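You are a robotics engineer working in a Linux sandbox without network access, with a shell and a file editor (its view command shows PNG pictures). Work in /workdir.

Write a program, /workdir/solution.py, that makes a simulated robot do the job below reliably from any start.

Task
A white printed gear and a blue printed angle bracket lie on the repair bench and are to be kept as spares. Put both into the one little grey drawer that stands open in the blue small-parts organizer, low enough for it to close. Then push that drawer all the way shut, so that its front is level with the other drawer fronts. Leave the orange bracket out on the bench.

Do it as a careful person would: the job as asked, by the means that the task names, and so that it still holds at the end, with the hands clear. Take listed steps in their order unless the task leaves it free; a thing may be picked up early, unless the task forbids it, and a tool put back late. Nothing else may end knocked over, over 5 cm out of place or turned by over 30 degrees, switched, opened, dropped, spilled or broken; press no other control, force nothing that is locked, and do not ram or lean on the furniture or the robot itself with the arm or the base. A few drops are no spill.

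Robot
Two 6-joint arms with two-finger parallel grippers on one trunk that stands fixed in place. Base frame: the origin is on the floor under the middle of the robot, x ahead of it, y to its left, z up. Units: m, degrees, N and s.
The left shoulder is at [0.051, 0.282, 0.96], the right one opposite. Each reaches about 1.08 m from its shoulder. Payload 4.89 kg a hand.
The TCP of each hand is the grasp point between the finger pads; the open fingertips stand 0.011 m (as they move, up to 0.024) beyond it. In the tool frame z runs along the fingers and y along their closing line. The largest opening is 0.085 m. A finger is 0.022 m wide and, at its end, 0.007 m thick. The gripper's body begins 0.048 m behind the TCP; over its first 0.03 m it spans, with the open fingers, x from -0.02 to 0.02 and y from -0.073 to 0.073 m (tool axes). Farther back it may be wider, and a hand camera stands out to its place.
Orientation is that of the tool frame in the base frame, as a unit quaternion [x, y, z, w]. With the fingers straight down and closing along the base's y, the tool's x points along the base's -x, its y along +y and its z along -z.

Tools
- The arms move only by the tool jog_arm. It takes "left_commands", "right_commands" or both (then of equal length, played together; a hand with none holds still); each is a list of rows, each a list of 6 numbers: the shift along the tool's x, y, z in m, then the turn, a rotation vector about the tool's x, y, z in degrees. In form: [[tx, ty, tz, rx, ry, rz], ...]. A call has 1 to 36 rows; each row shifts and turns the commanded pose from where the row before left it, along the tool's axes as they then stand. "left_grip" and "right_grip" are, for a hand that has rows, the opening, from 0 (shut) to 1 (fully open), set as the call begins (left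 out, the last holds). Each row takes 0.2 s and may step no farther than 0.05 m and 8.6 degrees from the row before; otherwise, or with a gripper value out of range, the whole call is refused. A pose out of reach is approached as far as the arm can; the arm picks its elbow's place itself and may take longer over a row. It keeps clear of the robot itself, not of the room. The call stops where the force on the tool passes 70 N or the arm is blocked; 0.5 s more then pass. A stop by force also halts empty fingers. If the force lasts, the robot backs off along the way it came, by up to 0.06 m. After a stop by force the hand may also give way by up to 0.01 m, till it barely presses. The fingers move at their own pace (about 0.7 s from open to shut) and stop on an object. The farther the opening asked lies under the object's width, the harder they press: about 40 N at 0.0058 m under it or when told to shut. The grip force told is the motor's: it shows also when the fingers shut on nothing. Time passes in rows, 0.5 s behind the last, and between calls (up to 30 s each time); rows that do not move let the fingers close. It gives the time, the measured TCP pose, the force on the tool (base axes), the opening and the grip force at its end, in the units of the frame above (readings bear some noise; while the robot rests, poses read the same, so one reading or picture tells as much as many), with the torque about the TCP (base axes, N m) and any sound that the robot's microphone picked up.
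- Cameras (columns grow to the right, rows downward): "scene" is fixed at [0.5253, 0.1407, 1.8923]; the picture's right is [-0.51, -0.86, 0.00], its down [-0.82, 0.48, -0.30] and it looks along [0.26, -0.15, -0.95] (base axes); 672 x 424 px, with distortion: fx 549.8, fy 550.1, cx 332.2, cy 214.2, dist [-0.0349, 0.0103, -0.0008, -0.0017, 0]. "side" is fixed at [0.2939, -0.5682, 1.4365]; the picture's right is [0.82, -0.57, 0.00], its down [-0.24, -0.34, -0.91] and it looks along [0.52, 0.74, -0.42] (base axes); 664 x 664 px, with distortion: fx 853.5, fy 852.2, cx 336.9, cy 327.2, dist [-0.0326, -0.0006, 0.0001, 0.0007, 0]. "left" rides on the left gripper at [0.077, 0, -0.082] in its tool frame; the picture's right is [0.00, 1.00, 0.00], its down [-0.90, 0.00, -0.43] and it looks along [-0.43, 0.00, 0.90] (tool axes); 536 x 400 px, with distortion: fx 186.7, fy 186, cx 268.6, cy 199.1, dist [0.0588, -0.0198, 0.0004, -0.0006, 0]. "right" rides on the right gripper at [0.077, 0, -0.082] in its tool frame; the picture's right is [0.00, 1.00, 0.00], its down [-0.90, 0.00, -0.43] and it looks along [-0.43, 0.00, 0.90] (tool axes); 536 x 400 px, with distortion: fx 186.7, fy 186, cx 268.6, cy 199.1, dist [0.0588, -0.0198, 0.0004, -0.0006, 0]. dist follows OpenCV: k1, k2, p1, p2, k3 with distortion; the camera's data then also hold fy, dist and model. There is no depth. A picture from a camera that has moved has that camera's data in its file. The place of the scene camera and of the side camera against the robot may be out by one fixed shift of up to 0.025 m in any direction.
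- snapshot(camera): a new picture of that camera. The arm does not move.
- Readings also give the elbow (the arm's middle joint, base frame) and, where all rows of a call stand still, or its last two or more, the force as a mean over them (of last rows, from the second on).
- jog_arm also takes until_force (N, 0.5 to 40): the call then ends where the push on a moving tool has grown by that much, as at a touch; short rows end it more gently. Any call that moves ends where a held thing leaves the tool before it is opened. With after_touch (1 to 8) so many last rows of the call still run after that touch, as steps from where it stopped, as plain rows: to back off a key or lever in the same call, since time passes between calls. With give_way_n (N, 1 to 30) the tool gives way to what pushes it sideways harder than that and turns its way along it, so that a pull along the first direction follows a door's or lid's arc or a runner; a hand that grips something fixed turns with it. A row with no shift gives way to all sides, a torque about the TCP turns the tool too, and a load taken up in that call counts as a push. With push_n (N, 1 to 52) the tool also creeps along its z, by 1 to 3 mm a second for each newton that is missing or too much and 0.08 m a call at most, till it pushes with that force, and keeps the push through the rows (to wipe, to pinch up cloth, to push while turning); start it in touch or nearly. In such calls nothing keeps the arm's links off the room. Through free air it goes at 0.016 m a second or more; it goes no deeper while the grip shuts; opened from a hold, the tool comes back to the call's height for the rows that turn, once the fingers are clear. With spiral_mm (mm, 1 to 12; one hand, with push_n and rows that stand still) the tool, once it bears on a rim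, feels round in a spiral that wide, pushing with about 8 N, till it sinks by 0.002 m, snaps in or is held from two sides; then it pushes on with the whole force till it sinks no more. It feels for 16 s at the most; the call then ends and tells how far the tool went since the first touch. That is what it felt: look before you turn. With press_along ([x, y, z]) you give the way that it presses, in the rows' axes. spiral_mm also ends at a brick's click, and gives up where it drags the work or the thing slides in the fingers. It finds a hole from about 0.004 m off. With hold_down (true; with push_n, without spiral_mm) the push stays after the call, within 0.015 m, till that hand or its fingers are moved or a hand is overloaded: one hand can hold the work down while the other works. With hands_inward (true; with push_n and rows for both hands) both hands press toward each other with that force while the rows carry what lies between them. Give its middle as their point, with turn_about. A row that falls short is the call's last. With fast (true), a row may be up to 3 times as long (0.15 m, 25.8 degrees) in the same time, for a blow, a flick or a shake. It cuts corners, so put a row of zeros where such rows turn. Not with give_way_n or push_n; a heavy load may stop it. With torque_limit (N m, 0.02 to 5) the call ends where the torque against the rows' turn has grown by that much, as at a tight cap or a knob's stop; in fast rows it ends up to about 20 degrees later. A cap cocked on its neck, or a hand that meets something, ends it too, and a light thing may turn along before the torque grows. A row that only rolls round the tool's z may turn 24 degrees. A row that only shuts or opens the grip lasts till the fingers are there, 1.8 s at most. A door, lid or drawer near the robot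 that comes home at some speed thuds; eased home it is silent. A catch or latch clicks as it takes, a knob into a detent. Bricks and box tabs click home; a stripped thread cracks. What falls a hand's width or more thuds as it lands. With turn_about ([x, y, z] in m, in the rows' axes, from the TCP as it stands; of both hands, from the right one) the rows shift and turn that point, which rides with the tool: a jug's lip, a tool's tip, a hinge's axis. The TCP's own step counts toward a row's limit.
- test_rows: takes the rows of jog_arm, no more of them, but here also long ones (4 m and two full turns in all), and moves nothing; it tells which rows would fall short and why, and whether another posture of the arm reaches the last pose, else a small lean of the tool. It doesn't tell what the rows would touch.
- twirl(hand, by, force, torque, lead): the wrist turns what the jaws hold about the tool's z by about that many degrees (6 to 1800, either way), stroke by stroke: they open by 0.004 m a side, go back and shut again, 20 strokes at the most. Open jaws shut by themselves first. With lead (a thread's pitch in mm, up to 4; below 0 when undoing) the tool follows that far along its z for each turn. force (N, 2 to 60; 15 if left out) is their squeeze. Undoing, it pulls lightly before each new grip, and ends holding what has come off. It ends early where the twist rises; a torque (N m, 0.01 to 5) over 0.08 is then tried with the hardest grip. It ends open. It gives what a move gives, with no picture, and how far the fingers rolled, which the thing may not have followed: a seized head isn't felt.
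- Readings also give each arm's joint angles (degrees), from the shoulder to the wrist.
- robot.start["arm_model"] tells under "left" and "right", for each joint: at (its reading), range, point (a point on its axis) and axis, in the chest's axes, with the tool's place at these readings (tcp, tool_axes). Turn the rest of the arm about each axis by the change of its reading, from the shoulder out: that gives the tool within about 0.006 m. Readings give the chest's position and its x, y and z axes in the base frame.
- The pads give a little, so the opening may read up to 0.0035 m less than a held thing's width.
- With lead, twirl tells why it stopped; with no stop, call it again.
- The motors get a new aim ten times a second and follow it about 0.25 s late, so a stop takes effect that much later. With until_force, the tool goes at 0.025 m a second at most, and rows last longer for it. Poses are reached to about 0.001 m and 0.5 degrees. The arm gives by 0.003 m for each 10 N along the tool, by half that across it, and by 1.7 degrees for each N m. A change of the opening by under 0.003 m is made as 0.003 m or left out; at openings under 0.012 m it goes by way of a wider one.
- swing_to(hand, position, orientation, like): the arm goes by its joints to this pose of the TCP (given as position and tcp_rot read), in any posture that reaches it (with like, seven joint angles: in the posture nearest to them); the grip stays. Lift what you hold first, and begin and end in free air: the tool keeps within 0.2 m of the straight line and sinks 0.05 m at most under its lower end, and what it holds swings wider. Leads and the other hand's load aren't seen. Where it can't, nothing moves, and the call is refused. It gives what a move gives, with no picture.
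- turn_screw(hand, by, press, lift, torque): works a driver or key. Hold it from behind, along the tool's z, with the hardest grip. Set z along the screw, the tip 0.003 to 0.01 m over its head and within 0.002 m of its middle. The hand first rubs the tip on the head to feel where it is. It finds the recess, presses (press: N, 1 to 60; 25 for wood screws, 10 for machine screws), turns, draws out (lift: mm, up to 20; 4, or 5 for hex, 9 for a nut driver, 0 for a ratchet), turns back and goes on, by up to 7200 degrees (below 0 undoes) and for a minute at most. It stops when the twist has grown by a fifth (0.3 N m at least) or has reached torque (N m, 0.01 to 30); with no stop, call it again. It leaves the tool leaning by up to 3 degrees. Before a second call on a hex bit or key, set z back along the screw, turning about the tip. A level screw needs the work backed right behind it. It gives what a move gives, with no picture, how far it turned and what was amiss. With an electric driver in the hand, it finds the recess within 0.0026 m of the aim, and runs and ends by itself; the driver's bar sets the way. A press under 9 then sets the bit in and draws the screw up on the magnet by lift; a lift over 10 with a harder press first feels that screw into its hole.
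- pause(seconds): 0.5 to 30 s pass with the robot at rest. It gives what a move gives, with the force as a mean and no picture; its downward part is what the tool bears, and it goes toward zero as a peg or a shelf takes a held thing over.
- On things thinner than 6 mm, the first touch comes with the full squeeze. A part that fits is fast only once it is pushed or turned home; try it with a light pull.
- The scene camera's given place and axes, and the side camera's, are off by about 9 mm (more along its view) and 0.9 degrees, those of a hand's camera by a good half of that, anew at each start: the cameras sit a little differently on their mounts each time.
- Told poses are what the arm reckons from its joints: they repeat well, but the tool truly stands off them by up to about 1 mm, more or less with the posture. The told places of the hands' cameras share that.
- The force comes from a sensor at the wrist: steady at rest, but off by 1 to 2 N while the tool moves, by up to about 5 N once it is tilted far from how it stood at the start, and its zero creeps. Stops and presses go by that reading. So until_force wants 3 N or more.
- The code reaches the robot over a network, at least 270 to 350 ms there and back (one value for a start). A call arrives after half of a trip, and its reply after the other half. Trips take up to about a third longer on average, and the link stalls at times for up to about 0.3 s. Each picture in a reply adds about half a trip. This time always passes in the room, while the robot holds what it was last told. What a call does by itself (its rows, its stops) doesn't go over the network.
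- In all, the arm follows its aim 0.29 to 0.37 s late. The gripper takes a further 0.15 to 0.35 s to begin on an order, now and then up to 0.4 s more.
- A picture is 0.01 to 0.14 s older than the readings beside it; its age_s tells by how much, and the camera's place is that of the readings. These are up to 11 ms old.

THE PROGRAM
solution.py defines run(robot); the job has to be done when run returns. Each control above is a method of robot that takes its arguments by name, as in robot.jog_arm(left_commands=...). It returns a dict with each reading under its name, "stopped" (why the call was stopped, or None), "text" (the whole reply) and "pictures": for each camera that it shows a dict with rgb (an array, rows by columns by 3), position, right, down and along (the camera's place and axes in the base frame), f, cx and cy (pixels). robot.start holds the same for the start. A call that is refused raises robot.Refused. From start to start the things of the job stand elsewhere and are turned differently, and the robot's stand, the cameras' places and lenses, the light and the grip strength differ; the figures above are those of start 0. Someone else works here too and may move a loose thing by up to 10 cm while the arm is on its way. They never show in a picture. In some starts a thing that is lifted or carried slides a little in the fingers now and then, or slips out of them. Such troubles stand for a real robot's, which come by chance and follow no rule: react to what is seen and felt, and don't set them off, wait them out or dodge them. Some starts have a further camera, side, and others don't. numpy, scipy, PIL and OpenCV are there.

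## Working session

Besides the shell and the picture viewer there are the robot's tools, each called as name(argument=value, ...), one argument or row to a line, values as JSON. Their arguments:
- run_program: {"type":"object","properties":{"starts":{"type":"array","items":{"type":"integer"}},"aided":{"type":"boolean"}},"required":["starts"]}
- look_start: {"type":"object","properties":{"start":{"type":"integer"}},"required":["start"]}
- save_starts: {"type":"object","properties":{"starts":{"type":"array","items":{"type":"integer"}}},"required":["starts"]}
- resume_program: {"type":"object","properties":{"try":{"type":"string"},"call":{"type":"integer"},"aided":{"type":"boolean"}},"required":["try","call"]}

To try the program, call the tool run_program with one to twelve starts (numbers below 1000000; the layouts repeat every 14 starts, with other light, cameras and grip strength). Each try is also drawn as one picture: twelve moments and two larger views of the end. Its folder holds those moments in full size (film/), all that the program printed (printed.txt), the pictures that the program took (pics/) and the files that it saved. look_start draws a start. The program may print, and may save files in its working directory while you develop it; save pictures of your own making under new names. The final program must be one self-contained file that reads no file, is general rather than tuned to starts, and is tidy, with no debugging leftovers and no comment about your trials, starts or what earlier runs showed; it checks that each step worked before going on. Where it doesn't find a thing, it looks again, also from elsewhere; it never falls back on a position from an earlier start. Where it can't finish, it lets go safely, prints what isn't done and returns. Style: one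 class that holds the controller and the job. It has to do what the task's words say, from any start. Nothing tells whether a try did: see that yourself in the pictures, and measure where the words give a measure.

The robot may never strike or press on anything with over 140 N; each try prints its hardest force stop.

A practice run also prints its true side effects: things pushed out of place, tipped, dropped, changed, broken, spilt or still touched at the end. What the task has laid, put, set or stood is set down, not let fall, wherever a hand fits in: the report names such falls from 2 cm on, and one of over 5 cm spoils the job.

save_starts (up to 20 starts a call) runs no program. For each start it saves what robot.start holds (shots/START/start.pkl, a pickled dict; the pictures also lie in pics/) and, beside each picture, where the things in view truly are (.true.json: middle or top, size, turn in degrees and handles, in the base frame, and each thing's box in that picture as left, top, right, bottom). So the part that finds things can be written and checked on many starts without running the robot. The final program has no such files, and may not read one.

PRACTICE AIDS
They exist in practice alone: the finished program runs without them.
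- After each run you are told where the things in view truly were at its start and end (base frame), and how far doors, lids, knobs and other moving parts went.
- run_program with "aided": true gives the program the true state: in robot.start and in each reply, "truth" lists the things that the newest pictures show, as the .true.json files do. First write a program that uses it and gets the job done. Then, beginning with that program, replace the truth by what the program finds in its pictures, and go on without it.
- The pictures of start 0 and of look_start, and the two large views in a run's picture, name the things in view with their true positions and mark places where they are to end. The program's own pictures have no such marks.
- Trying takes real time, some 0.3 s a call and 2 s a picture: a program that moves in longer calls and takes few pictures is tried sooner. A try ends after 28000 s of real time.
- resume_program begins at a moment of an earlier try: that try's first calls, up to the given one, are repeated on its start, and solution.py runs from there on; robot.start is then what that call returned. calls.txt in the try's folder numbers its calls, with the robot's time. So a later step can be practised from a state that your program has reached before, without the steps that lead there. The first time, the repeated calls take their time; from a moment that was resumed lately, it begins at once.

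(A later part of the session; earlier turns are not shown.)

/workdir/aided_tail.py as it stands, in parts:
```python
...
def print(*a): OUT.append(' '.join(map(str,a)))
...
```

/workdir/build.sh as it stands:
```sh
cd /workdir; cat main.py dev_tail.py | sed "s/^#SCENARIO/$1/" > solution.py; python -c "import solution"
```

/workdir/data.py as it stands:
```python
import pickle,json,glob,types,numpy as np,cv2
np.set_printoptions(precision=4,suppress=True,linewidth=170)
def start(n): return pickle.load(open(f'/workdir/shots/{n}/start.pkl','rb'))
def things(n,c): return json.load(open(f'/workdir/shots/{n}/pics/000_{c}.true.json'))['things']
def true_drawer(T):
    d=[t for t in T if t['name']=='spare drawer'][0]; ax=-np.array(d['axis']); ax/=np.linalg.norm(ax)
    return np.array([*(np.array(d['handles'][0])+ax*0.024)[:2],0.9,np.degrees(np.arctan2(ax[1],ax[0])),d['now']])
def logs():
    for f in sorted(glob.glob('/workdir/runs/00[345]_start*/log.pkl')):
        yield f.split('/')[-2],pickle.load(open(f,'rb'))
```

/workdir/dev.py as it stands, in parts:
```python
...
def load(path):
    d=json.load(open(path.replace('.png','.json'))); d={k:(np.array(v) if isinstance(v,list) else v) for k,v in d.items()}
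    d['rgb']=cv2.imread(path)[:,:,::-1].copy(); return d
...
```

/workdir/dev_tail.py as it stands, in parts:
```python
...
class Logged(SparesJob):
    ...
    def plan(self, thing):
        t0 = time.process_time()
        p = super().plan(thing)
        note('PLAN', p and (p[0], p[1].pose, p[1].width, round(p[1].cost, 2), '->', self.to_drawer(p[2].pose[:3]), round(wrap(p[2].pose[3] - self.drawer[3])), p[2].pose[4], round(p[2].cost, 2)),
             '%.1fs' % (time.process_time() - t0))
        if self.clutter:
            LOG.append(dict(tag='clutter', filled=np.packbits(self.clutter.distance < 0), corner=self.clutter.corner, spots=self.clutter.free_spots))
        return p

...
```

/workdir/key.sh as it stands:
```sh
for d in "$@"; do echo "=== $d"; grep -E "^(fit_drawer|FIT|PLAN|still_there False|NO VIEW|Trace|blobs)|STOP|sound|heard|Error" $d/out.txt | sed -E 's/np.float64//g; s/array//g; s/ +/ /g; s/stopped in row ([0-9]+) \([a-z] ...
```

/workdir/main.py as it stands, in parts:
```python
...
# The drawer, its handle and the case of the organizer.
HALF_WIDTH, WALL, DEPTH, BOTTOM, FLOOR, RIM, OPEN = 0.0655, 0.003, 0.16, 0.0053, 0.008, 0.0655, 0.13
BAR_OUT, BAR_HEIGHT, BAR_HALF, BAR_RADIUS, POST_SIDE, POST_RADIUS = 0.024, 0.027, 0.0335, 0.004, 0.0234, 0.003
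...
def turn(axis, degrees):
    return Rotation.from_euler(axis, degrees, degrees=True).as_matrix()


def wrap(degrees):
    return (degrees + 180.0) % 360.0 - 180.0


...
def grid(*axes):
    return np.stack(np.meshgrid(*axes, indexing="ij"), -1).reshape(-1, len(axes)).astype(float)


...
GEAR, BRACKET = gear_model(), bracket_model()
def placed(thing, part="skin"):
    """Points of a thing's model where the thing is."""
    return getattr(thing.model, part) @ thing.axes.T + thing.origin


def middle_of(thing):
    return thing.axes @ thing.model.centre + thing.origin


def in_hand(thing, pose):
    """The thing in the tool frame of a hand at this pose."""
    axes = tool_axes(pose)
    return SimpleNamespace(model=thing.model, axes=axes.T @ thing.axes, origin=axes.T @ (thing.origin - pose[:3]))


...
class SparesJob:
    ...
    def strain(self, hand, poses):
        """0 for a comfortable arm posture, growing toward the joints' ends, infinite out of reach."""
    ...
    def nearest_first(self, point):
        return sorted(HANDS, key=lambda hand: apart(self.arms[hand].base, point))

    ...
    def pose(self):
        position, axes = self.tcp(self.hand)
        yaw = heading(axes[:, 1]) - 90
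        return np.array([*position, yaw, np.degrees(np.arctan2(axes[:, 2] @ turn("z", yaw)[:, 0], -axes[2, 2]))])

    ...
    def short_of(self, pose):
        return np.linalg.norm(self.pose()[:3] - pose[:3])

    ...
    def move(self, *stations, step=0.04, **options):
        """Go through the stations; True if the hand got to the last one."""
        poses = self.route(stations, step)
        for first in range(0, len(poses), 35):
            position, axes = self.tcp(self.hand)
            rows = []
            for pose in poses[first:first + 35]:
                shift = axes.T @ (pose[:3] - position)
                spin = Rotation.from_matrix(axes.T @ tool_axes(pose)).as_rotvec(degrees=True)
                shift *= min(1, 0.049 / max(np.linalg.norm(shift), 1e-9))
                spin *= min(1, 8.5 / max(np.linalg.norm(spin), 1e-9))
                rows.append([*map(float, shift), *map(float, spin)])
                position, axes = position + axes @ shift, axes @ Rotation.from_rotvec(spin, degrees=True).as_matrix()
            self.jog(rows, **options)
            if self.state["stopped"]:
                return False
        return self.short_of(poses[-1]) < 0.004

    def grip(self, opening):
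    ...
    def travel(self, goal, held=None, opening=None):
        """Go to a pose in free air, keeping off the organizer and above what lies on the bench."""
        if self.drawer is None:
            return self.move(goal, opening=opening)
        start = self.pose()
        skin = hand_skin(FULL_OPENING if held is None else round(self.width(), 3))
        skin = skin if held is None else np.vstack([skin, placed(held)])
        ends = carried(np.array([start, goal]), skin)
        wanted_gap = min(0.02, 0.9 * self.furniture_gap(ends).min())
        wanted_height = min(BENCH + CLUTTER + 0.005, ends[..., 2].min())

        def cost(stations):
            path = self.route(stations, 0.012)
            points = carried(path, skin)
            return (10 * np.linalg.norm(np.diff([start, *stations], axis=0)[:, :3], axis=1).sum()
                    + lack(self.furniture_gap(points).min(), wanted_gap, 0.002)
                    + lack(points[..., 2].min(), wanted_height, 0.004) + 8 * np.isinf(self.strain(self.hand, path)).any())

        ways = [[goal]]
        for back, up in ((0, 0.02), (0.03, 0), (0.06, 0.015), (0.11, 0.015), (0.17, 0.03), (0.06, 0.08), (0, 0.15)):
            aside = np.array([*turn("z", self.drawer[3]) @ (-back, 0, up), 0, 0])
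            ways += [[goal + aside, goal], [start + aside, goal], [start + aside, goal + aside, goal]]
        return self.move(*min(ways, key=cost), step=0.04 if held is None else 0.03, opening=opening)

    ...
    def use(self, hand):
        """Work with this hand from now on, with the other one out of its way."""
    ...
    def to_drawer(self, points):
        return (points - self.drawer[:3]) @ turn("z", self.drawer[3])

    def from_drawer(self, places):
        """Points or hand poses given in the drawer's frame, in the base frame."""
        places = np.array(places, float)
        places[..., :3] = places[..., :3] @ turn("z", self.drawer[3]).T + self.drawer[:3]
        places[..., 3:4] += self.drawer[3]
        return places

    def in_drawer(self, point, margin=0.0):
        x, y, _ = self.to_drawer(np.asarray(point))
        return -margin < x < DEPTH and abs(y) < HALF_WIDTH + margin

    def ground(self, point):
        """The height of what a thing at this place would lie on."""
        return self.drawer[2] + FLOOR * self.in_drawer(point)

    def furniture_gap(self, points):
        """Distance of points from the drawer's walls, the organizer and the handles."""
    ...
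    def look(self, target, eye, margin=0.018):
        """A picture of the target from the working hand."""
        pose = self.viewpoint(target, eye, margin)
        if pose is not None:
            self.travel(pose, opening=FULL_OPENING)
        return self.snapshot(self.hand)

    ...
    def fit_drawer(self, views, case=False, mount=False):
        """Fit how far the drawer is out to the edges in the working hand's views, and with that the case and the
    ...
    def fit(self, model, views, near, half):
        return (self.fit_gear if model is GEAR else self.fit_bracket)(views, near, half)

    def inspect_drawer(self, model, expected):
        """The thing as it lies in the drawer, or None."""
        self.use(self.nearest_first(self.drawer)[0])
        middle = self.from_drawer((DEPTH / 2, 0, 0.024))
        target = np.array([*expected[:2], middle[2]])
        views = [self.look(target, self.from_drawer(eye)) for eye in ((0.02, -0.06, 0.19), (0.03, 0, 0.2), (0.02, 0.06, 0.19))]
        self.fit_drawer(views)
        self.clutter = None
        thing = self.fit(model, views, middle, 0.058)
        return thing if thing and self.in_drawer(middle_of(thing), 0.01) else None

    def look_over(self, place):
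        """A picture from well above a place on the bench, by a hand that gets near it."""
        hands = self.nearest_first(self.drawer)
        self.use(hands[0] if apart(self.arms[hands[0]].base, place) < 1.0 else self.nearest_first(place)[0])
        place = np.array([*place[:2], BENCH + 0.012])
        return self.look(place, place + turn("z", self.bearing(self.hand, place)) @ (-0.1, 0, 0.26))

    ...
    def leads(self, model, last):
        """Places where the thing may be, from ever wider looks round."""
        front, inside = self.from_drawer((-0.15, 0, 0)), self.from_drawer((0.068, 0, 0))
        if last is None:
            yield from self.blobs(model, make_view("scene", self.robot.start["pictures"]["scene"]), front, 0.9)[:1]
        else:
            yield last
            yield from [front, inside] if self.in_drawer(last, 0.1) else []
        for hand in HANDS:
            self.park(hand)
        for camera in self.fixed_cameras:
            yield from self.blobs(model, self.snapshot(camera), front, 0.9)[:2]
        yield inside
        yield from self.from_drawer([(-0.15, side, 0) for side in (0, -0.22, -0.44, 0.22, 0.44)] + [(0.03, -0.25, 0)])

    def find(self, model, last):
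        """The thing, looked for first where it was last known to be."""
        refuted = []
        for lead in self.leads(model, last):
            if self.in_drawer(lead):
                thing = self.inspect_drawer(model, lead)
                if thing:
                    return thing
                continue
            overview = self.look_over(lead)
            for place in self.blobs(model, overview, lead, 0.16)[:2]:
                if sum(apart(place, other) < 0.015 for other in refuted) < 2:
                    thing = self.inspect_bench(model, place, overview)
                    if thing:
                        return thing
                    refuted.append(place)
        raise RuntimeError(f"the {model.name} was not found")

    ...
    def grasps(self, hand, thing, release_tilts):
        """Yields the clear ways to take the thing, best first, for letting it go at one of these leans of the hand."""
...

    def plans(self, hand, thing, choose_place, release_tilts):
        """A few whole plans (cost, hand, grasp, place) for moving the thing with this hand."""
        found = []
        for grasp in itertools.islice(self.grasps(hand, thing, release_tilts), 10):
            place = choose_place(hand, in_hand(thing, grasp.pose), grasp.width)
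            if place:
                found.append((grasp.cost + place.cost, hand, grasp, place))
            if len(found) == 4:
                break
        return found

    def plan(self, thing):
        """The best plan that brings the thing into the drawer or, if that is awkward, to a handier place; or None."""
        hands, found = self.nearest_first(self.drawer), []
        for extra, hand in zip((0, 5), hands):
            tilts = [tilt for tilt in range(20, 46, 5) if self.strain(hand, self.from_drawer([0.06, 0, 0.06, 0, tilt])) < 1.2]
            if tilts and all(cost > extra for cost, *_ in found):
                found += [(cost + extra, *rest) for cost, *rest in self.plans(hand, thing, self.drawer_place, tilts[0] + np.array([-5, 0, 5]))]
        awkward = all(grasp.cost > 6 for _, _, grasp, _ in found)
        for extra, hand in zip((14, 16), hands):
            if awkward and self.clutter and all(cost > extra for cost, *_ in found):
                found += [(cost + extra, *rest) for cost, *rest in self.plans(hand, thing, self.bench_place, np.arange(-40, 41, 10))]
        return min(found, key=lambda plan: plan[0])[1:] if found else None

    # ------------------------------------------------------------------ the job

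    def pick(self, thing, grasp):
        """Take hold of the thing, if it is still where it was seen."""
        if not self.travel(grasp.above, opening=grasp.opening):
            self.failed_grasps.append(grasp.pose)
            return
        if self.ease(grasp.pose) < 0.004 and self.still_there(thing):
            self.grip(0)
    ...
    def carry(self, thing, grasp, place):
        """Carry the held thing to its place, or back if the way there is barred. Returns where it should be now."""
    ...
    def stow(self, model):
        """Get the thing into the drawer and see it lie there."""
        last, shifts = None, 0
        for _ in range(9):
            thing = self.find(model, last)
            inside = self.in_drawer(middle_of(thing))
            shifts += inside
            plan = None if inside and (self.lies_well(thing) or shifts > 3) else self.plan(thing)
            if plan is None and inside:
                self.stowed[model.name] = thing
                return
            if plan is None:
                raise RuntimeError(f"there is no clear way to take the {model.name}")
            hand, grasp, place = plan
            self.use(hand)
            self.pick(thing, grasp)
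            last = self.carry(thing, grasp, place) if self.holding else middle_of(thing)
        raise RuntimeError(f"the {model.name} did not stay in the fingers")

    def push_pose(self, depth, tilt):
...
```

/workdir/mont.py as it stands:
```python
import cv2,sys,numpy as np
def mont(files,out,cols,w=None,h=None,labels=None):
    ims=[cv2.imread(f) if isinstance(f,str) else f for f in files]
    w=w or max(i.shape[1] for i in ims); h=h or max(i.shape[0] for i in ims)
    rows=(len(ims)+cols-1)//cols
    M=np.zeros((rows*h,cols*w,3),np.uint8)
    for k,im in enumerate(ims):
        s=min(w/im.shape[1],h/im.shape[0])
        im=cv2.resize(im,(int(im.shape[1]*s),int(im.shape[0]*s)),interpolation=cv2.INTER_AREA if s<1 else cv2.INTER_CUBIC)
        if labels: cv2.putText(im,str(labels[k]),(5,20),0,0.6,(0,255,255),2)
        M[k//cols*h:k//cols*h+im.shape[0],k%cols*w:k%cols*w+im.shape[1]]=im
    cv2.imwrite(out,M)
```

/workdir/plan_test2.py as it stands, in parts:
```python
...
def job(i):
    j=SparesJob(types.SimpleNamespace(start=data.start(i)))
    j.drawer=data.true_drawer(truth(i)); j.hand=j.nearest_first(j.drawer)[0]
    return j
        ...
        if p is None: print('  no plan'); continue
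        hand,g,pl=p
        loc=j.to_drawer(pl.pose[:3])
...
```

View /workdir/v/a.png

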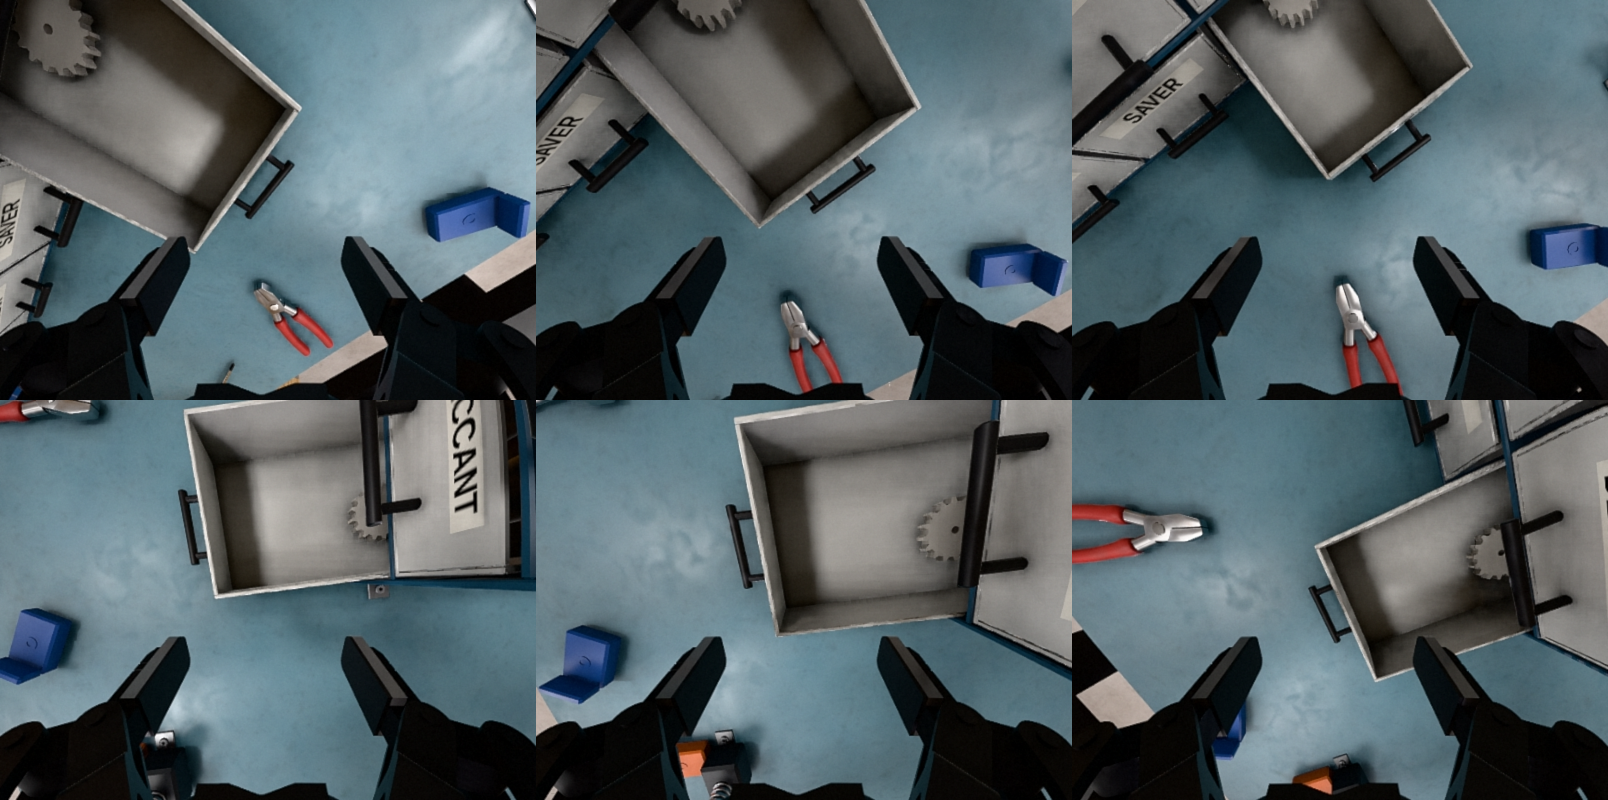

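```bash
cd /workdir && python - <<'EOF'
s=open('/workdir/main.py').read()
def rep(a,b):
    global s
    assert s.count(a)==1,(s.count(a),a)
    s=s.replace(a,b)
def between(a,b,new):
    global s
    i=s.index(a); j=s.index(b,i)
    s=s[:i]+new+s[j:]
rep("0.0655, 0.003, 0.16, 0.0053","0.0655, 0.003, 0.22, 0.0053")
between("    def inspect_drawer(","    def look_over(",'''    def inspect_drawer(self, model):
        """The thing as it lies in the drawer, or None. The second round of looks goes in under the case."""
        self.use(self.nearest_first(self.drawer)[0])
        self.clutter = None
        for depth, eye_depth, eye_height in ((0.068, 0.025, 0.19), (0.15, -0.04, 0.16)):
            middle = self.from_drawer((depth, 0, 0.024))
            views = [self.look(middle, self.from_drawer((eye_depth, side, eye_height))) for side in (-0.06, 0, 0.06)]
            self.fit_drawer(views)
            thing = self.fit(model, views, middle, 0.052)
            if thing and self.in_drawer(middle_of(thing), 0.01):
                return thing
        return None

''')
rep("thing = self.inspect_drawer(model, lead)","thing = self.inspect_drawer(model)")
rep("""            yield from [front, inside] if self.in_drawer(last, 0.1) else []
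""","""            if self.in_drawer(last, 0.1):
                yield front if self.in_drawer(last) else inside
""")
between("        ways = [[goal]]","        return self.move(*min(ways",'''        inward = self.arms[self.hand].base[:2] - goal[:2]
        asides = [turn("z", self.drawer[3]) @ (-back, 0, up)
                  for back, up in ((0, 0.02), (0.03, 0), (0.06, 0.015), (0.11, 0.015), (0.17, 0.03), (0.06, 0.08), (0, 0.15))]
        asides += [(*share * inward, 0.04) for share in (0.2, 0.35)]
        ways = [[goal]]
        for aside in np.pad(asides, ((0, 0), (0, 2))):
            ways += [[goal + aside, goal], [start + aside, goal], [start + aside, goal + aside, goal]]
''')
rep("+ 8 * np.isinf(self.strain(self.hand, path)).any())","+ 50 * np.isinf(self.strain(self.hand, path)).any())")
rep("""            if self.state["stopped"]:
                return False
        return self.short_of(poses[-1]) < 0.004
""","""            if self.state["stopped"] or self.short_of(pose) > 0.004:
                return False
        return True
""")
between("    def plans(","    # ------------------------------------------------------------------ the job",'''    def drawer_tilts(self, hand):
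        """The leans of this hand at which it can let go of something in the drawer."""
        tilts = [tilt for tilt in range(20, 46, 5) if self.strain(hand, self.from_drawer([0.06, 0, 0.06, 0, tilt])) < 1.2]
        return [tilts[0] + change for change in (-5, 0, 5)] if tilts else []

    def plans(self, hand, thing, choose_place, release_tilts, extra):
        """A few whole plans for moving the thing with this hand, each holding it in a different way."""
        found, holds = [], []
        for grasp in self.grasps(hand, thing, release_tilts) if release_tilts else ():
            held = in_hand(thing, grasp.pose)
            hold = np.r_[middle_of(held), 0.05 * held.axes[:, 2]]
            if all(np.linalg.norm(hold - other) > 0.002 for other in holds):
                holds.append(hold)
                place = choose_place(hand, held, grasp.width)
                if place:
                    found.append(SimpleNamespace(cost=extra + grasp.cost + place.cost, hand=hand, grasp=grasp, place=place))
            if len(found) == 4 or len(holds) == 10:
                break
        return found

    def plan(self, thing):
        """The best plan that brings the thing into the drawer or, if it is awkward to take, to a handier place; or None."""
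        near, far = self.nearest_first(self.drawer)
        options = [(near, self.drawer_place, self.drawer_tilts(near), 0), (far, self.drawer_place, self.drawer_tilts(far), 5)]
        easiest = next(self.grasps(near, thing, range(20, 46, 5)), None)
        if self.clutter and (easiest is None or easiest.cost > 6):
            options += [(near, self.bench_place, range(-40, 41, 10), 14), (far, self.bench_place, range(-40, 41, 10), 16)]
        found = []
        for hand, choose_place, tilts, extra in options:
            if all(plan.cost > extra for plan in found):
                found += self.plans(hand, thing, choose_place, tilts, extra)
        return min(found, key=lambda plan: plan.cost, default=None)

''')
rep("""            hand, grasp, place = plan
            self.use(hand)
            self.pick(thing, grasp)
            last = self.carry(thing, grasp, place) if self.holding else middle_of(thing)
        raise RuntimeError(f"the {model.name} did not stay in the fingers")
""","""            self.use(plan.hand)
            self.pick(thing, plan.grasp)
            last = self.carry(thing, plan.grasp, plan.place) if self.holding else middle_of(thing)
        raise RuntimeError(f"the {model.name} could not be brought into the drawer")
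""")
open('/workdir/main.py','w').write(s)
s=open('/workdir/dev_tail.py').read()
rep("p and (p[0], p[1].pose, p[1].width, round(p[1].cost, 2), '->', self.to_drawer(p[2].pose[:3]), round(wrap(p[2].pose[3] - self.drawer[3])), p[2].pose[4], round(p[2].cost, 2))",
    "p and (p.hand, p.grasp.pose.round(3), p.grasp.width, round(p.grasp.cost, 2), '->', self.to_drawer(p.place.pose[:3]).round(3), round(wrap(p.place.pose[3] - self.drawer[3])), p.place.pose[4], round(p.place.cost, 2))")
open('/workdir/dev_tail.py','w').write(s)
s=open('/workdir/plan_test2.py').read()
rep("hand,g,pl=p","hand,g,pl=p.hand,p.grasp,p.place")
open('/workdir/plan_test2.py','w').write(s)
EOF
cat > plan_test3.py <<'EOF'
# random placements / rests, planner only
from plan_test2 import *
rng=np.random.default_rng(int(sys.argv[1])); N=int(sys.argv[2]); mode=sys.argv[3]
def lying(j,model,r,xy,yaw):
    rest=model.rests[r]; axes=turn('z',yaw)@rest.axes
    o=j.from_drawer([*xy,0]); o[2]=j.ground(o)-rest.foot
    o[:2]-=(axes@model.centre)[:2]
    return SimpleNamespace(model=model,rest=rest,axes=axes,origin=o)
J={i:job(i) for i in (0,1,3,4,6,10,13)}
for n in range(N):
    i=rng.choice(list(J)); j=J[i]; j.stowed={}
    model,r={'gear1':(GEAR,1),'gear0':(GEAR,0),'br0':(BRACKET,0),'brx':(BRACKET,rng.integers(1,5))}[mode]
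    if model is BRACKET: j.stowed['gear']=lying(j,GEAR,0,(0.09,0),0)
    while True:
        xy=(rng.uniform(-0.28,0.08),rng.uniform(-0.2,0.15)); th=lying(j,model,r,xy,rng.uniform(0,360))
        if j.furniture_gap(placed(th)).min()>0.004 and not j.in_drawer(middle_of(th)): break
    spots=j.from_drawer(grid(np.arange(-0.26,-0.09,0.02),np.arange(-0.1,0.1,0.02),[0]))
    j.clutter=SimpleNamespace(corner=np.zeros(3),cell=1,distance=np.ones((3,3,3)),free_spots=spots)
    t=time.time(); p=j.plan(th); t=time.time()-t
    if p is None: print(i,r,np.round(xy,3),'NONE %.0fs'%t); continue
    loc=j.to_drawer(p.place.pose[:3])
    print(i,r,np.round(xy,3),p.hand[0],'g %.0f %.0f w%.3f c%.1f'%(wrap(p.grasp.pose[3]-j.drawer[3]),p.grasp.pose[4],p.grasp.width,p.grasp.cost),'->' if j.in_drawer(p.place.pose[:3]) else 'BENCH',loc.round(3),'%.0f c%.1f %.0fs'%(p.place.pose[4],p.place.cost,t))
EOF
(python plan_test3.py 0 14 gear1 > v/p1.txt &  python plan_test3.py 0 20 brx > v/p2.txt; wait); cat v/p1.txt; echo; cat v/p2.txt
```

```text
10 1 [-0.183 -0.186] r g 6 20 w0.049 c1.4 -> [0.085 0.006 0.052] 35 c10.9 9s
1 1 [-0.084  0.127] l g 69 30 w0.049 c3.0 -> [0.086 0.006 0.042] 25 c6.2 10s
6 1 [ 0.029 -0.188] l g -7 35 w0.049 c4.0 -> [ 0.084 -0.012  0.052] 45 c9.6 4s
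10 1 [-0.128 -0.19 ] r g 15 20 w0.049 c1.4 -> [0.085 0.006 0.052] 35 c11.0 9s
0 1 [-0.231  0.053] l g -6 10 w0.049 c0.5 -> [0.085 0.    0.046] 20 c6.7 4s
3 1 [-0.105  0.111] r g 21 25 w0.049 c2.3 -> [0.083 0.012 0.052] 45 c10.0 4s
4 1 [-0.074 -0.087] l g 4 5 w0.049 c0.5 -> [0.081 0.006 0.04 ] 20 c8.3 8s
4 1 [-0.139  0.112] l g -8 5 w0.049 c0.4 -> [ 0.081 -0.006  0.04 ] 20 c8.3 8s
6 1 [-0.25   0.091] l g 13 15 w0.049 c1.1 -> [ 0.084 -0.012  0.051] 40 c12.4 4s
3 1 [ 0.036 -0.18 ] r g 16 25 w0.049 c2.3 -> [0.083 0.012 0.052] 45 c10.0 4s
6 1 [-0.118  0.079] l g 8 15 w0.049 c1.1 -> [ 0.084 -0.012  0.051] 40 c12.3 4s
10 1 [-0.134 -0.131] r g 18 20 w0.049 c1.4 -> [0.085 0.006 0.052] 35 c11.0 8s
6 1 [-0.172  0.035] l g -3 15 w0.049 c1.1 -> [ 0.084 -0.012  0.051] 40 c12.3 3s
10 1 [-0.149 -0.163] r g 16 20 w0.049 c1.4 -> [0.085 0.006 0.052] 35 c11.0 8s

10 3 [-0.183 -0.186] r g 6 25 w0.040 c0.9 -> [0.078 0.    0.066] 35 c28.5 6s
1 4 [-0.084  0.127] NONE 3s
6 1 [ 0.029 -0.188] l g -7 30 w0.008 c8.1 -> [ 0.024 -0.029  0.063] 25 c7.4 6s
10 1 [-0.128 -0.19 ] r g -45 30 w0.008 c1.6 -> [0.043 0.01  0.054] 30 c1.8 3s
0 3 [-0.231  0.053] l g 9 25 w0.040 c0.3 -> [0.088 0.    0.065] 30 c27.6 2s
3 2 [-0.105  0.111] r g 66 35 w0.008 c1.6 -> [ 0.042 -0.01   0.054] 35 c2.6 3s
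4 2 [-0.074 -0.087] l g 34 15 w0.016 c0.2 -> [0.043 0.026 0.058] 15 c6.7 5s
4 2 [-0.139  0.112] l g -98 15 w0.016 c0.7 -> [0.043 0.026 0.058] 15 c6.7 5s
6 3 [-0.25   0.091] l g -77 20 w0.040 c1.2 -> [0.073 0.    0.067] 35 c30.9 3s
3 1 [ 0.036 -0.18 ] r g 31 35 w0.008 c1.5 -> [0.042 0.01  0.054] 35 c2.8 4s
6 1 [-0.118  0.079] l g -7 30 w0.008 c1.5 -> [0.043 0.01  0.054] 30 c1.8 3s
10 1 [-0.134 -0.131] r g -57 30 w0.008 c1.8 -> [0.043 0.01  0.054] 30 c1.8 3s
6 3 [-0.172  0.035] l g 72 25 w0.040 c1.1 -> [0.074 0.    0.066] 35 c29.7 3s
10 4 [-0.149 -0.163] NONE 4s
10 4 [-0.121  0.134] NONE 6s
0 2 [-0.057  0.148] l g 72 25 w0.008 c1.8 -> [ 0.043 -0.01   0.055] 20 c0.9 3s
0 2 [-0.024  0.126] l g -139 10 w0.016 c2.8 -> [0.044 0.026 0.057] 10 c7.4 2s
0 3 [0.054 0.139] l g 5 20 w0.040 c1.6 -> [ 0.082 -0.     0.064] 25 c26.7 3s
0 4 [-0.107 -0.119] NONE 1s
0 4 [-0.184 -0.011] NONE 2s
```

```bash
cd /workdir && python - <<'EOF'
s=open('/workdir/main.py').read()
def between(a,b,new):
    global s
    i=s.index(a); j=s.index(b,i)
    s=s[:i]+new+s[j:]
between("        near, far = self.nearest_first(self.drawer)\n        options","        return min(found, key=lambda plan: plan.cost",'''        hands, found = self.nearest_first(self.drawer), []
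        for hand, extra in zip(hands, (0, 5)):
            if all(plan.cost > extra for plan in found):
                found += self.plans(hand, thing, self.drawer_place, self.drawer_tilts(hand), extra)
        awkward = all(plan.grasp.cost > 6 for plan in found)
        for hand, extra in zip(hands, (14, 16)):
            if awkward and self.clutter and all(plan.cost > extra for plan in found):
                found += self.plans(hand, thing, self.bench_place, range(-40, 41, 10), extra)
''')
open('/workdir/main.py','w').write(s)
EOF
python plan_test3.py 0 20 brx | grep -E "^[0-9]+ 4"; bash build.sh "DROPS = dict(gear=2, bracket=2)"
```

```text
1 4 [-0.084  0.127] l g 114 -45 w0.016 c1.5 BENCH [-0.14  -0.035  0.037] 40 c0.8 2s
10 4 [-0.149 -0.163] r g -44 -40 w0.016 c1.3 BENCH [-0.195 -0.011  0.041] 40 c0.7 4s
10 4 [-0.121  0.134] r g -90 -40 w0.016 c2.3 BENCH [-0.195 -0.011  0.041] 40 c0.7 6s
0 4 [-0.107 -0.119] l g 19 45 w0.016 c2.3 BENCH [-0.143  0.034  0.037] -40 c0.6 2s
0 4 [-0.184 -0.011] l g 69 -45 w0.016 c1.5 BENCH [-0.194 -0.01   0.037] 40 c0.5 3s
```

run_program(
  starts=[5,13,3,2],
  aided=true,
)

```text
start 5: the program ran to its end; ended at 350 s after 139 calls; force stops 0; side effects: none; picture: runs/010_start5/film.png
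truly, at the start (base frame, m): printed gear middle [0.729, -0.127, 0.909], turned 66.0 degrees; spare compartment top [0.934, -0.054, 0.908], turned -90.0 degrees; printed bracket middle [0.644, -0.144, 0.918], turned -119.0 degrees; spare drawer middle [0.947, -0.054, 0.925], slid to 0.13 (shut 0.0, open 0.16); printed bracket middle [0.698, -0.3, 0.918], turned 180.0 degrees; wire brush middle [0.643, -0.533, 0.918], turned 178.0 degrees; pliers middle [0.668, 0.092, 0.908], turned -20.0 degrees; cross screwdriver middle [0.65, 0.35, 0.915], turned -75.0 degrees
truly, at the end (base frame, m): printed gear middle [1.109, -0.076, 0.917], turned 86.0 degrees; spare compartment top [1.064, -0.054, 0.908], turned -90.0 degrees; printed bracket middle [1.029, -0.069, 0.926], turned 91.0 degrees; spare drawer middle [1.077, -0.054, 0.925], slid to -0.0 (shut 0.0, open 0.16); wire brush middle [0.643, -0.533, 0.918], turned 178.0 degrees; cross screwdriver middle [0.65, 0.35, 0.915], turned -75.0 degrees; hex key set middle [0.65, 0.6, 0.914], turned -90.0 degrees; printed bracket middle [0.698, -0.3, 0.918], turned 180.0 degrees
truly, parts that move: spare drawer slides from 0 (shut) to 160 (open) mm: 130 at the start, -0 to 130.1 on the way, -0 at the end; spring drawer slides from 0 (shut) to 160 (open) mm: 0 at the start, 0 to 0 on the way, 0 at the end; pulley drawer slides from 0 (shut) to 160 (open) mm: 0 at the start, 0 to 0 on the way, 0 at the end; desiccant drawer slides from 0 (shut) to 160 (open) mm: 0 at the start, 0 to 0 on the way, 0 at the end; board drawer slides from 0 (shut) to 160 (open) mm: 0 at the start, 0 to 0 on the way, 0 at the end; saver drawer slides from 0 (shut) to 160 (open) mm: 0 at the start, 0 to 0 on the way, 0 at the end; bearing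 drawer slides from 0 (shut) to 160 (open) mm: 0 at the start, 0 to 0 on the way, 0 at the end; hot end drawer slides from 0 (shut) to 370 (open) mm: 0 at the start, 0 to 0 on the way, 0 at the end
Done: the gear and the bracket are in the drawer, and it is shut.

start 13: the program ran to its end; ended at 630 s after 276 calls; force stops 0; side effects: white gear was dropped, not set down; printed gear was let fall 7 cm into its place; picture: runs/010_start13/film.png
truly, at the start (base frame, m): printed gear middle [0.525, 0.568, 0.909], turned 158.0 degrees; spare compartment top [0.663, 0.728, 0.908], turned -45.0 degrees; printed bracket middle [0.494, 0.449, 0.918], turned 46.0 degrees; spare drawer middle [0.673, 0.738, 0.925], slid to 0.13 (shut 0.0, open 0.16); pliers middle [0.372, 0.644, 0.908], turned 25.0 degrees; printed bracket middle [0.607, 0.325, 0.918], turned -135.0 degrees
truly, at the end (base frame, m): 
truly, parts that move: spare drawer slides from 0 (shut) to 160 (open) mm: 130 at the start, 129.7 to 130 on the way, 129.7 at the end; spring drawer slides from 0 (shut) to 160 (open) mm: 0 at the start, 0 to 0 on the way, 0 at the end; desiccant drawer slides from 0 (shut) to 160 (open) mm: 0 at the start, 0 to 0 on the way, 0 at the end; pulley drawer slides from 0 (shut) to 160 (open) mm: 0 at the start, 0 to 0 on the way, 0 at the end; board drawer slides from 0 (shut) to 160 (open) mm: 0 at the start, 0 to 0 on the way, 0 at the end; saver drawer slides from 0 (shut) to 160 (open) mm: 0 at the start, 0 to 0 on the way, 0 at the end; bearing drawer slides from 0 (shut) to 160 (open) mm: 0 at the start, 0 to 0 on the way, 0 at the end; thumbwheel drawer slides from 0 (shut) to 160 (open) mm: 0 at the start, 0 to 0 on the way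, 0 at the end
Trouble: the gear was not found
Trouble: the gear was not found
Not done: the gear did not get into the drawer, which is left open.

start 3: the program ran to its end; ended at 171 s after 66 calls; force stops 0; side effects: none; picture: runs/010_start3/film.png
truly, at the start (base frame, m): printed gear middle [0.701, -0.198, 0.909], turned -38.0 degrees; spare compartment top [1.034, -0.054, 0.908], turned -90.0 degrees; printed bracket middle [0.803, -0.193, 0.918], turned -121.0 degrees; spare drawer middle [1.047, -0.054, 0.925], slid to 0.13 (shut 0.0, open 0.16); pliers middle [0.768, 0.093, 0.908], turned -20.0 degrees; printed bracket middle [0.75, -0.434, 0.918], turned -180.0 degrees
truly, at the end (base frame, m): printed gear middle [1.19, -0.02, 0.92], turned 83.0 degrees; spare compartment top [1.164, -0.054, 0.908], turned -90.0 degrees; printed bracket middle [1.148, -0.039, 0.917], turned -52.0 degrees; spare drawer middle [1.177, -0.054, 0.925], slid to -0.0 (shut 0.0, open 0.16); wire brush middle [0.743, -0.533, 0.918], turned 178.0 degrees; printed bracket middle [0.75, -0.434, 0.918], turned -180.0 degrees; cross screwdriver middle [0.75, 0.35, 0.915], turned -75.0 degrees
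truly, parts that move: spare drawer slides from 0 (shut) to 160 (open) mm: 130 at the start, -0 to 130.1 on the way, -0 at the end; spring drawer slides from 0 (shut) to 160 (open) mm: 0 at the start, 0 to 0 on the way, 0 at the end; desiccant drawer slides from 0 (shut) to 160 (open) mm: 0 at the start, 0 to 0 on the way, 0 at the end; pulley drawer slides from 0 (shut) to 160 (open) mm: 0 at the start, 0 to 0 on the way, 0 at the end; board drawer slides from 0 (shut) to 160 (open) mm: 0 at the start, 0 to 0 on the way, 0 at the end; saver drawer slides from 0 (shut) to 160 (open) mm: 0 at the start, 0 to 0 on the way, 0 at the end; bearing drawer slides from 0 (shut) to 160 (open) mm: 0 at the start, 0 to 0 on the way, 0 at the end; thumbwheel drawer slides from 0 (shut) to 160 (open) mm: 0 at the start, 0 to 0 on the way, 0 at the end
Done: the gear and the bracket are in the drawer, and it is shut.

start 2: the program ran to its end; ended at 261 s after 104 calls; force stops 0; side effects: none; picture: runs/010_start2/film.png
truly, at the start (base frame, m): printed gear middle [0.722, -0.112, 0.909], turned 156.0 degrees; spare compartment top [0.984, -0.054, 0.908], turned -90.0 degrees; printed bracket middle [0.627, -0.329, 0.918], turned 41.0 degrees; spare drawer middle [0.997, -0.054, 0.925], slid to 0.13 (shut 0.0, open 0.16); new brass nozzle middle [0.69, -0.39, 0.904], turned 180.0 degrees; printed bracket middle [0.7, -0.435, 0.918], turned 180.0 degrees
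truly, at the end (base frame, m): printed gear middle [1.167, -0.072, 0.917], turned -1.0 degrees; spare compartment top [1.114, -0.054, 0.908], turned -90.0 degrees; printed bracket middle [1.072, -0.077, 0.926], turned 93.0 degrees; spare drawer middle [1.127, -0.054, 0.925], slid to -0.0 (shut 0.0, open 0.16); wire brush middle [0.693, -0.533, 0.918], turned 178.0 degrees; printed bracket middle [0.7, -0.435, 0.918], turned 180.0 degrees; cross screwdriver middle [0.7, 0.35, 0.915], turned -75.0 degrees; new brass nozzle middle [0.69, -0.39, 0.904], turned 180.0 degrees; worn brass nozzle middle [0.8, -0.47, 0.974], turned -90.0 degrees; hex key set middle [0.7, 0.6, 0.914], turned -90.0 degrees
truly, parts that move: spare drawer slides from 0 (shut) to 160 (open) mm: 130 at the start, -0 to 130.4 on the way, -0 at the end; spring drawer slides from 0 (shut) to 160 (open) mm: 0 at the start, 0 to 0 on the way, 0 at the end; pulley drawer slides from 0 (shut) to 160 (open) mm: 0 at the start, 0 to 0 on the way, 0 at the end; desiccant drawer slides from 0 (shut) to 160 (open) mm: 0 at the start, 0 to 0 on the way, 0 at the end; board drawer slides from 0 (shut) to 160 (open) mm: 0 at the start, 0 to 0 on the way, 0 at the end; saver drawer slides from 0 (shut) to 160 (open) mm: 0 at the start, 0 to 0 on the way, 0 at the end; bearing drawer slides from 0 (shut) to 160 (open) mm: 0 at the start, 0 to 0 on the way, 0 at the end; thumbwheel drawer slides from 0 (shut) to 160 (open) mm: 0 at the start, 0 to 0 on the way, 0 at the end
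Done: the gear and the bracket are in the drawer, and it is shut.
```

```bash
cd /workdir && for s in 5 3 2; do W=150 bash key.sh runs/010_start$s | grep -E "^(===|FIT|Trace)"; done;  W=150 bash key.sh runs/010_start13 | grep -E "^(===|FIT|Trace)" | head -10
cat > t14.py <<'EOF'
import pickle,sys,cv2,numpy as np
from mont import mont
L=pickle.load(open(sys.argv[1]+'/log.pkl','rb'))
I=[i for i,e in enumerate(L) if 'inspect_drawer' in e['tag'] and 'round' not in e['tag']]
k=int(sys.argv[2]); I=I[k:k+6]; print(I)
mont([L[i]['pic']['rgb'][...,::-1].copy() for i in I],'v/a.png',3,480,358)
EOF
python t14.py runs/010_start13 0
```

```text
=== runs/010_start5
FIT gear (0, ([ 0.7282, -0.1259, 0.9 ]), 0, 'D', ([-0.1215, -0.0733, 0. ])) true [([0.729, -0.127, 0.909], 66.0, 0)] 0.6s
Trace DROPPED gear [-0.0202 -0.0314 0.1014] 22.843726223814777
FIT gear (1, ([ 0.7312, -0.1564, 0.918 ]), 0, 'D', ([-0.1186, -0.1037, 0.018 ])) true [([0.732, -0.158, 0.909], 123.0, 180)] 0.5s
Trace DROPPED gear [ 0.0129 -0.0275 0.1056] 36.307295275756964
FIT gear None true [([0.979, -0.076, 0.917], 86.0, 0)] 0.8s
FIT gear (0, ([ 0.9795, -0.0745, 0.908 ]), 0, 'D', ([ 0.1297, -0.022 , 0.008 ])) true [([0.979, -0.076, 0.917], 86.0, 0)] 0.7s
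FIT bracket (0, ([ 0.6436, -0.1427, 0.9 ]), -119, 'D', ([-0.2063, -0.09 , 0. ])) true [([0.644, -0.144, 0.918], -119.0, 0), ([0.698, -0.3, 0.918], 180
Trace DROPPED bracket [-0.0905 -0.044 0.1012] 18.64331088787949
FIT bracket (0, ([ 0.7422, -0.1311, 0.9 ]), -64, 'D', ([-0.1077, -0.0785, 0. ])) true [([0.743, -0.133, 0.918], -63.0, 0), ([0.698, -0.3, 0.918], 180.
Trace DROPPED bracket [ 0.0003 -0.0153 0.1045] 28.103814861777593
FIT bracket None true [([0.865, -0.186, 0.918], 141.0, 0), ([0.698, -0.3, 0.918], 180.0, 0)] 0.0s
FIT bracket None true [([0.865, -0.186, 0.918], 141.0, 0)] 0.0s
FIT bracket (0, ([ 0.8641, -0.1839, 0.9 ]), 141, 'D', ([ 0.0142, -0.1314, 0. ])) true [([0.865, -0.186, 0.918], 141.0, 0), ([0.698, -0.3, 0.918], 180.
FIT bracket (0, ([ 0.8965, -0.0672, 0.908 ]), 92, 'D', ([ 0.0471, -0.0147, 0.008 ])) true [([0.899, -0.069, 0.926], 91.0, 0), ([0.698, -0.3, 0.918], 1
=== runs/010_start3
FIT gear (0, ([ 0.7007, -0.1987, 0.9 ]), 0, 'D', ([-0.2492, -0.1436, 0. ])) true [([0.701, -0.198, 0.909], -38.0, 0)] 0.6s
Trace DROPPED gear [ 0.0159 -0.0204 0.1052] 44.812023042181885
FIT gear (1, ([ 1.0506, -0.0255, 0.926 ]), 0, 'D', ([0.1016, 0.0289, 0.026 ])) true [([1.051, -0.025, 0.917], 84.0, 180)] 0.6s
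FIT bracket (0, ([ 0.8028, -0.1937, 0.9 ]), -121, 'D', ([-0.1465, -0.1388, 0. ])) true [([0.803, -0.193, 0.918], -121.0, 0), ([0.75, -0.434, 0.918], -
Trace DROPPED bracket [ 0.008 -0.0184 0.1027] 36.182664744032785
FIT bracket (3, ([ 1.0138, -0.0337, 0.9337]), -49, 'D', ([0.0646, 0.0208, 0.0337])) true [([1.019, -0.039, 0.917], -52.0, 159)] 0.3s
=== runs/010_start2
FIT gear (0, ([ 0.7215, -0.1125, 0.9 ]), 0, 'D', ([-0.1779, -0.0569, 0. ])) true [([0.722, -0.112, 0.909], 156.0, 0)] 0.6s
Trace DROPPED gear [-0.0573 -0.0272 0.1056] 39.47412615765255
FIT gear (0, ([ 0.8389, -0.0806, 0.9 ]), 0, 'D', ([-0.0604, -0.0253, 0. ])) true [([0.839, -0.081, 0.909], 146.0, 0)] 0.5s
Trace DROPPED gear [ 0.0169 -0.008 0.1013] 28.944454375905615
FIT gear None true [([1.036, -0.072, 0.917], -1.0, 180)] 0.8s
FIT gear (1, ([ 1.0355, -0.0726, 0.926 ]), 0, 'D', ([ 0.1361, -0.018 , 0.026 ])) true [([1.036, -0.072, 0.917], -1.0, 180)] 0.7s
FIT bracket (0, ([ 0.627 , -0.3293, 0.9 ]), 41, 'D', ([-0.2732, -0.2733, 0. ])) true [([0.627, -0.329, 0.918], 41.0, 0), ([0.7, -0.435, 0.918], 180.0,
Trace DROPPED bracket [-0.0336 -0.079 0.1071] 39.16581526081487
FIT bracket (0, ([ 0.8695, -0.1241, 0.9 ]), 103, 'D', ([-0.03 , -0.0689, 0. ])) true [([0.87, -0.125, 0.918], 104.0, 0)] 0.3s
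Trace DROPPED bracket [ 0.0369 -0.0255 0.108 ] 30.603334254614914
FIT bracket (0, ([ 0.9402, -0.0779, 0.908 ]), 92, 'D', ([ 0.0416, -0.023 , 0.008 ])) true [([0.942, -0.077, 0.926], 93.0, 0)] 0.3s
=== runs/010_start13
FIT gear (0, ([0.5251, 0.5677, 0.9 ]), 0, 'D', ([-0.127 , -0.0151, 0. ])) true [([0.525, 0.568, 0.909], 158.0, 0)] 0.6s
Trace DROPPED gear [-0.0183 -0.0052 0.1014] 22.025457260523364
FIT gear (0, ([0.5183, 0.6467, 0.9 ]), 0, 'D', ([-0.0758, 0.0454, 0. ])) true [([0.518, 0.647, 0.909], -4.0, 0)] 0.6s
Trace DROPPED gear [0.0172 0.0147 0.1051] 33.41683490670264
FIT gear None true [([0.695, 0.792, 0.917], 137.0, 180)] 0.8s
FIT gear None true [([0.695, 0.792, 0.917], 137.0, 180)] 0.8s
FIT gear None true [([0.695, 0.792, 0.917], 137.0, 180)] 0.7s
FIT gear None true [([0.695, 0.792, 0.917], 137.0, 180)] 0.7s
FIT gear None true [([0.695, 0.792, 0.917], 137.0, 180)] 0.7s
[16, 17, 18, 19, 20, 21]
```

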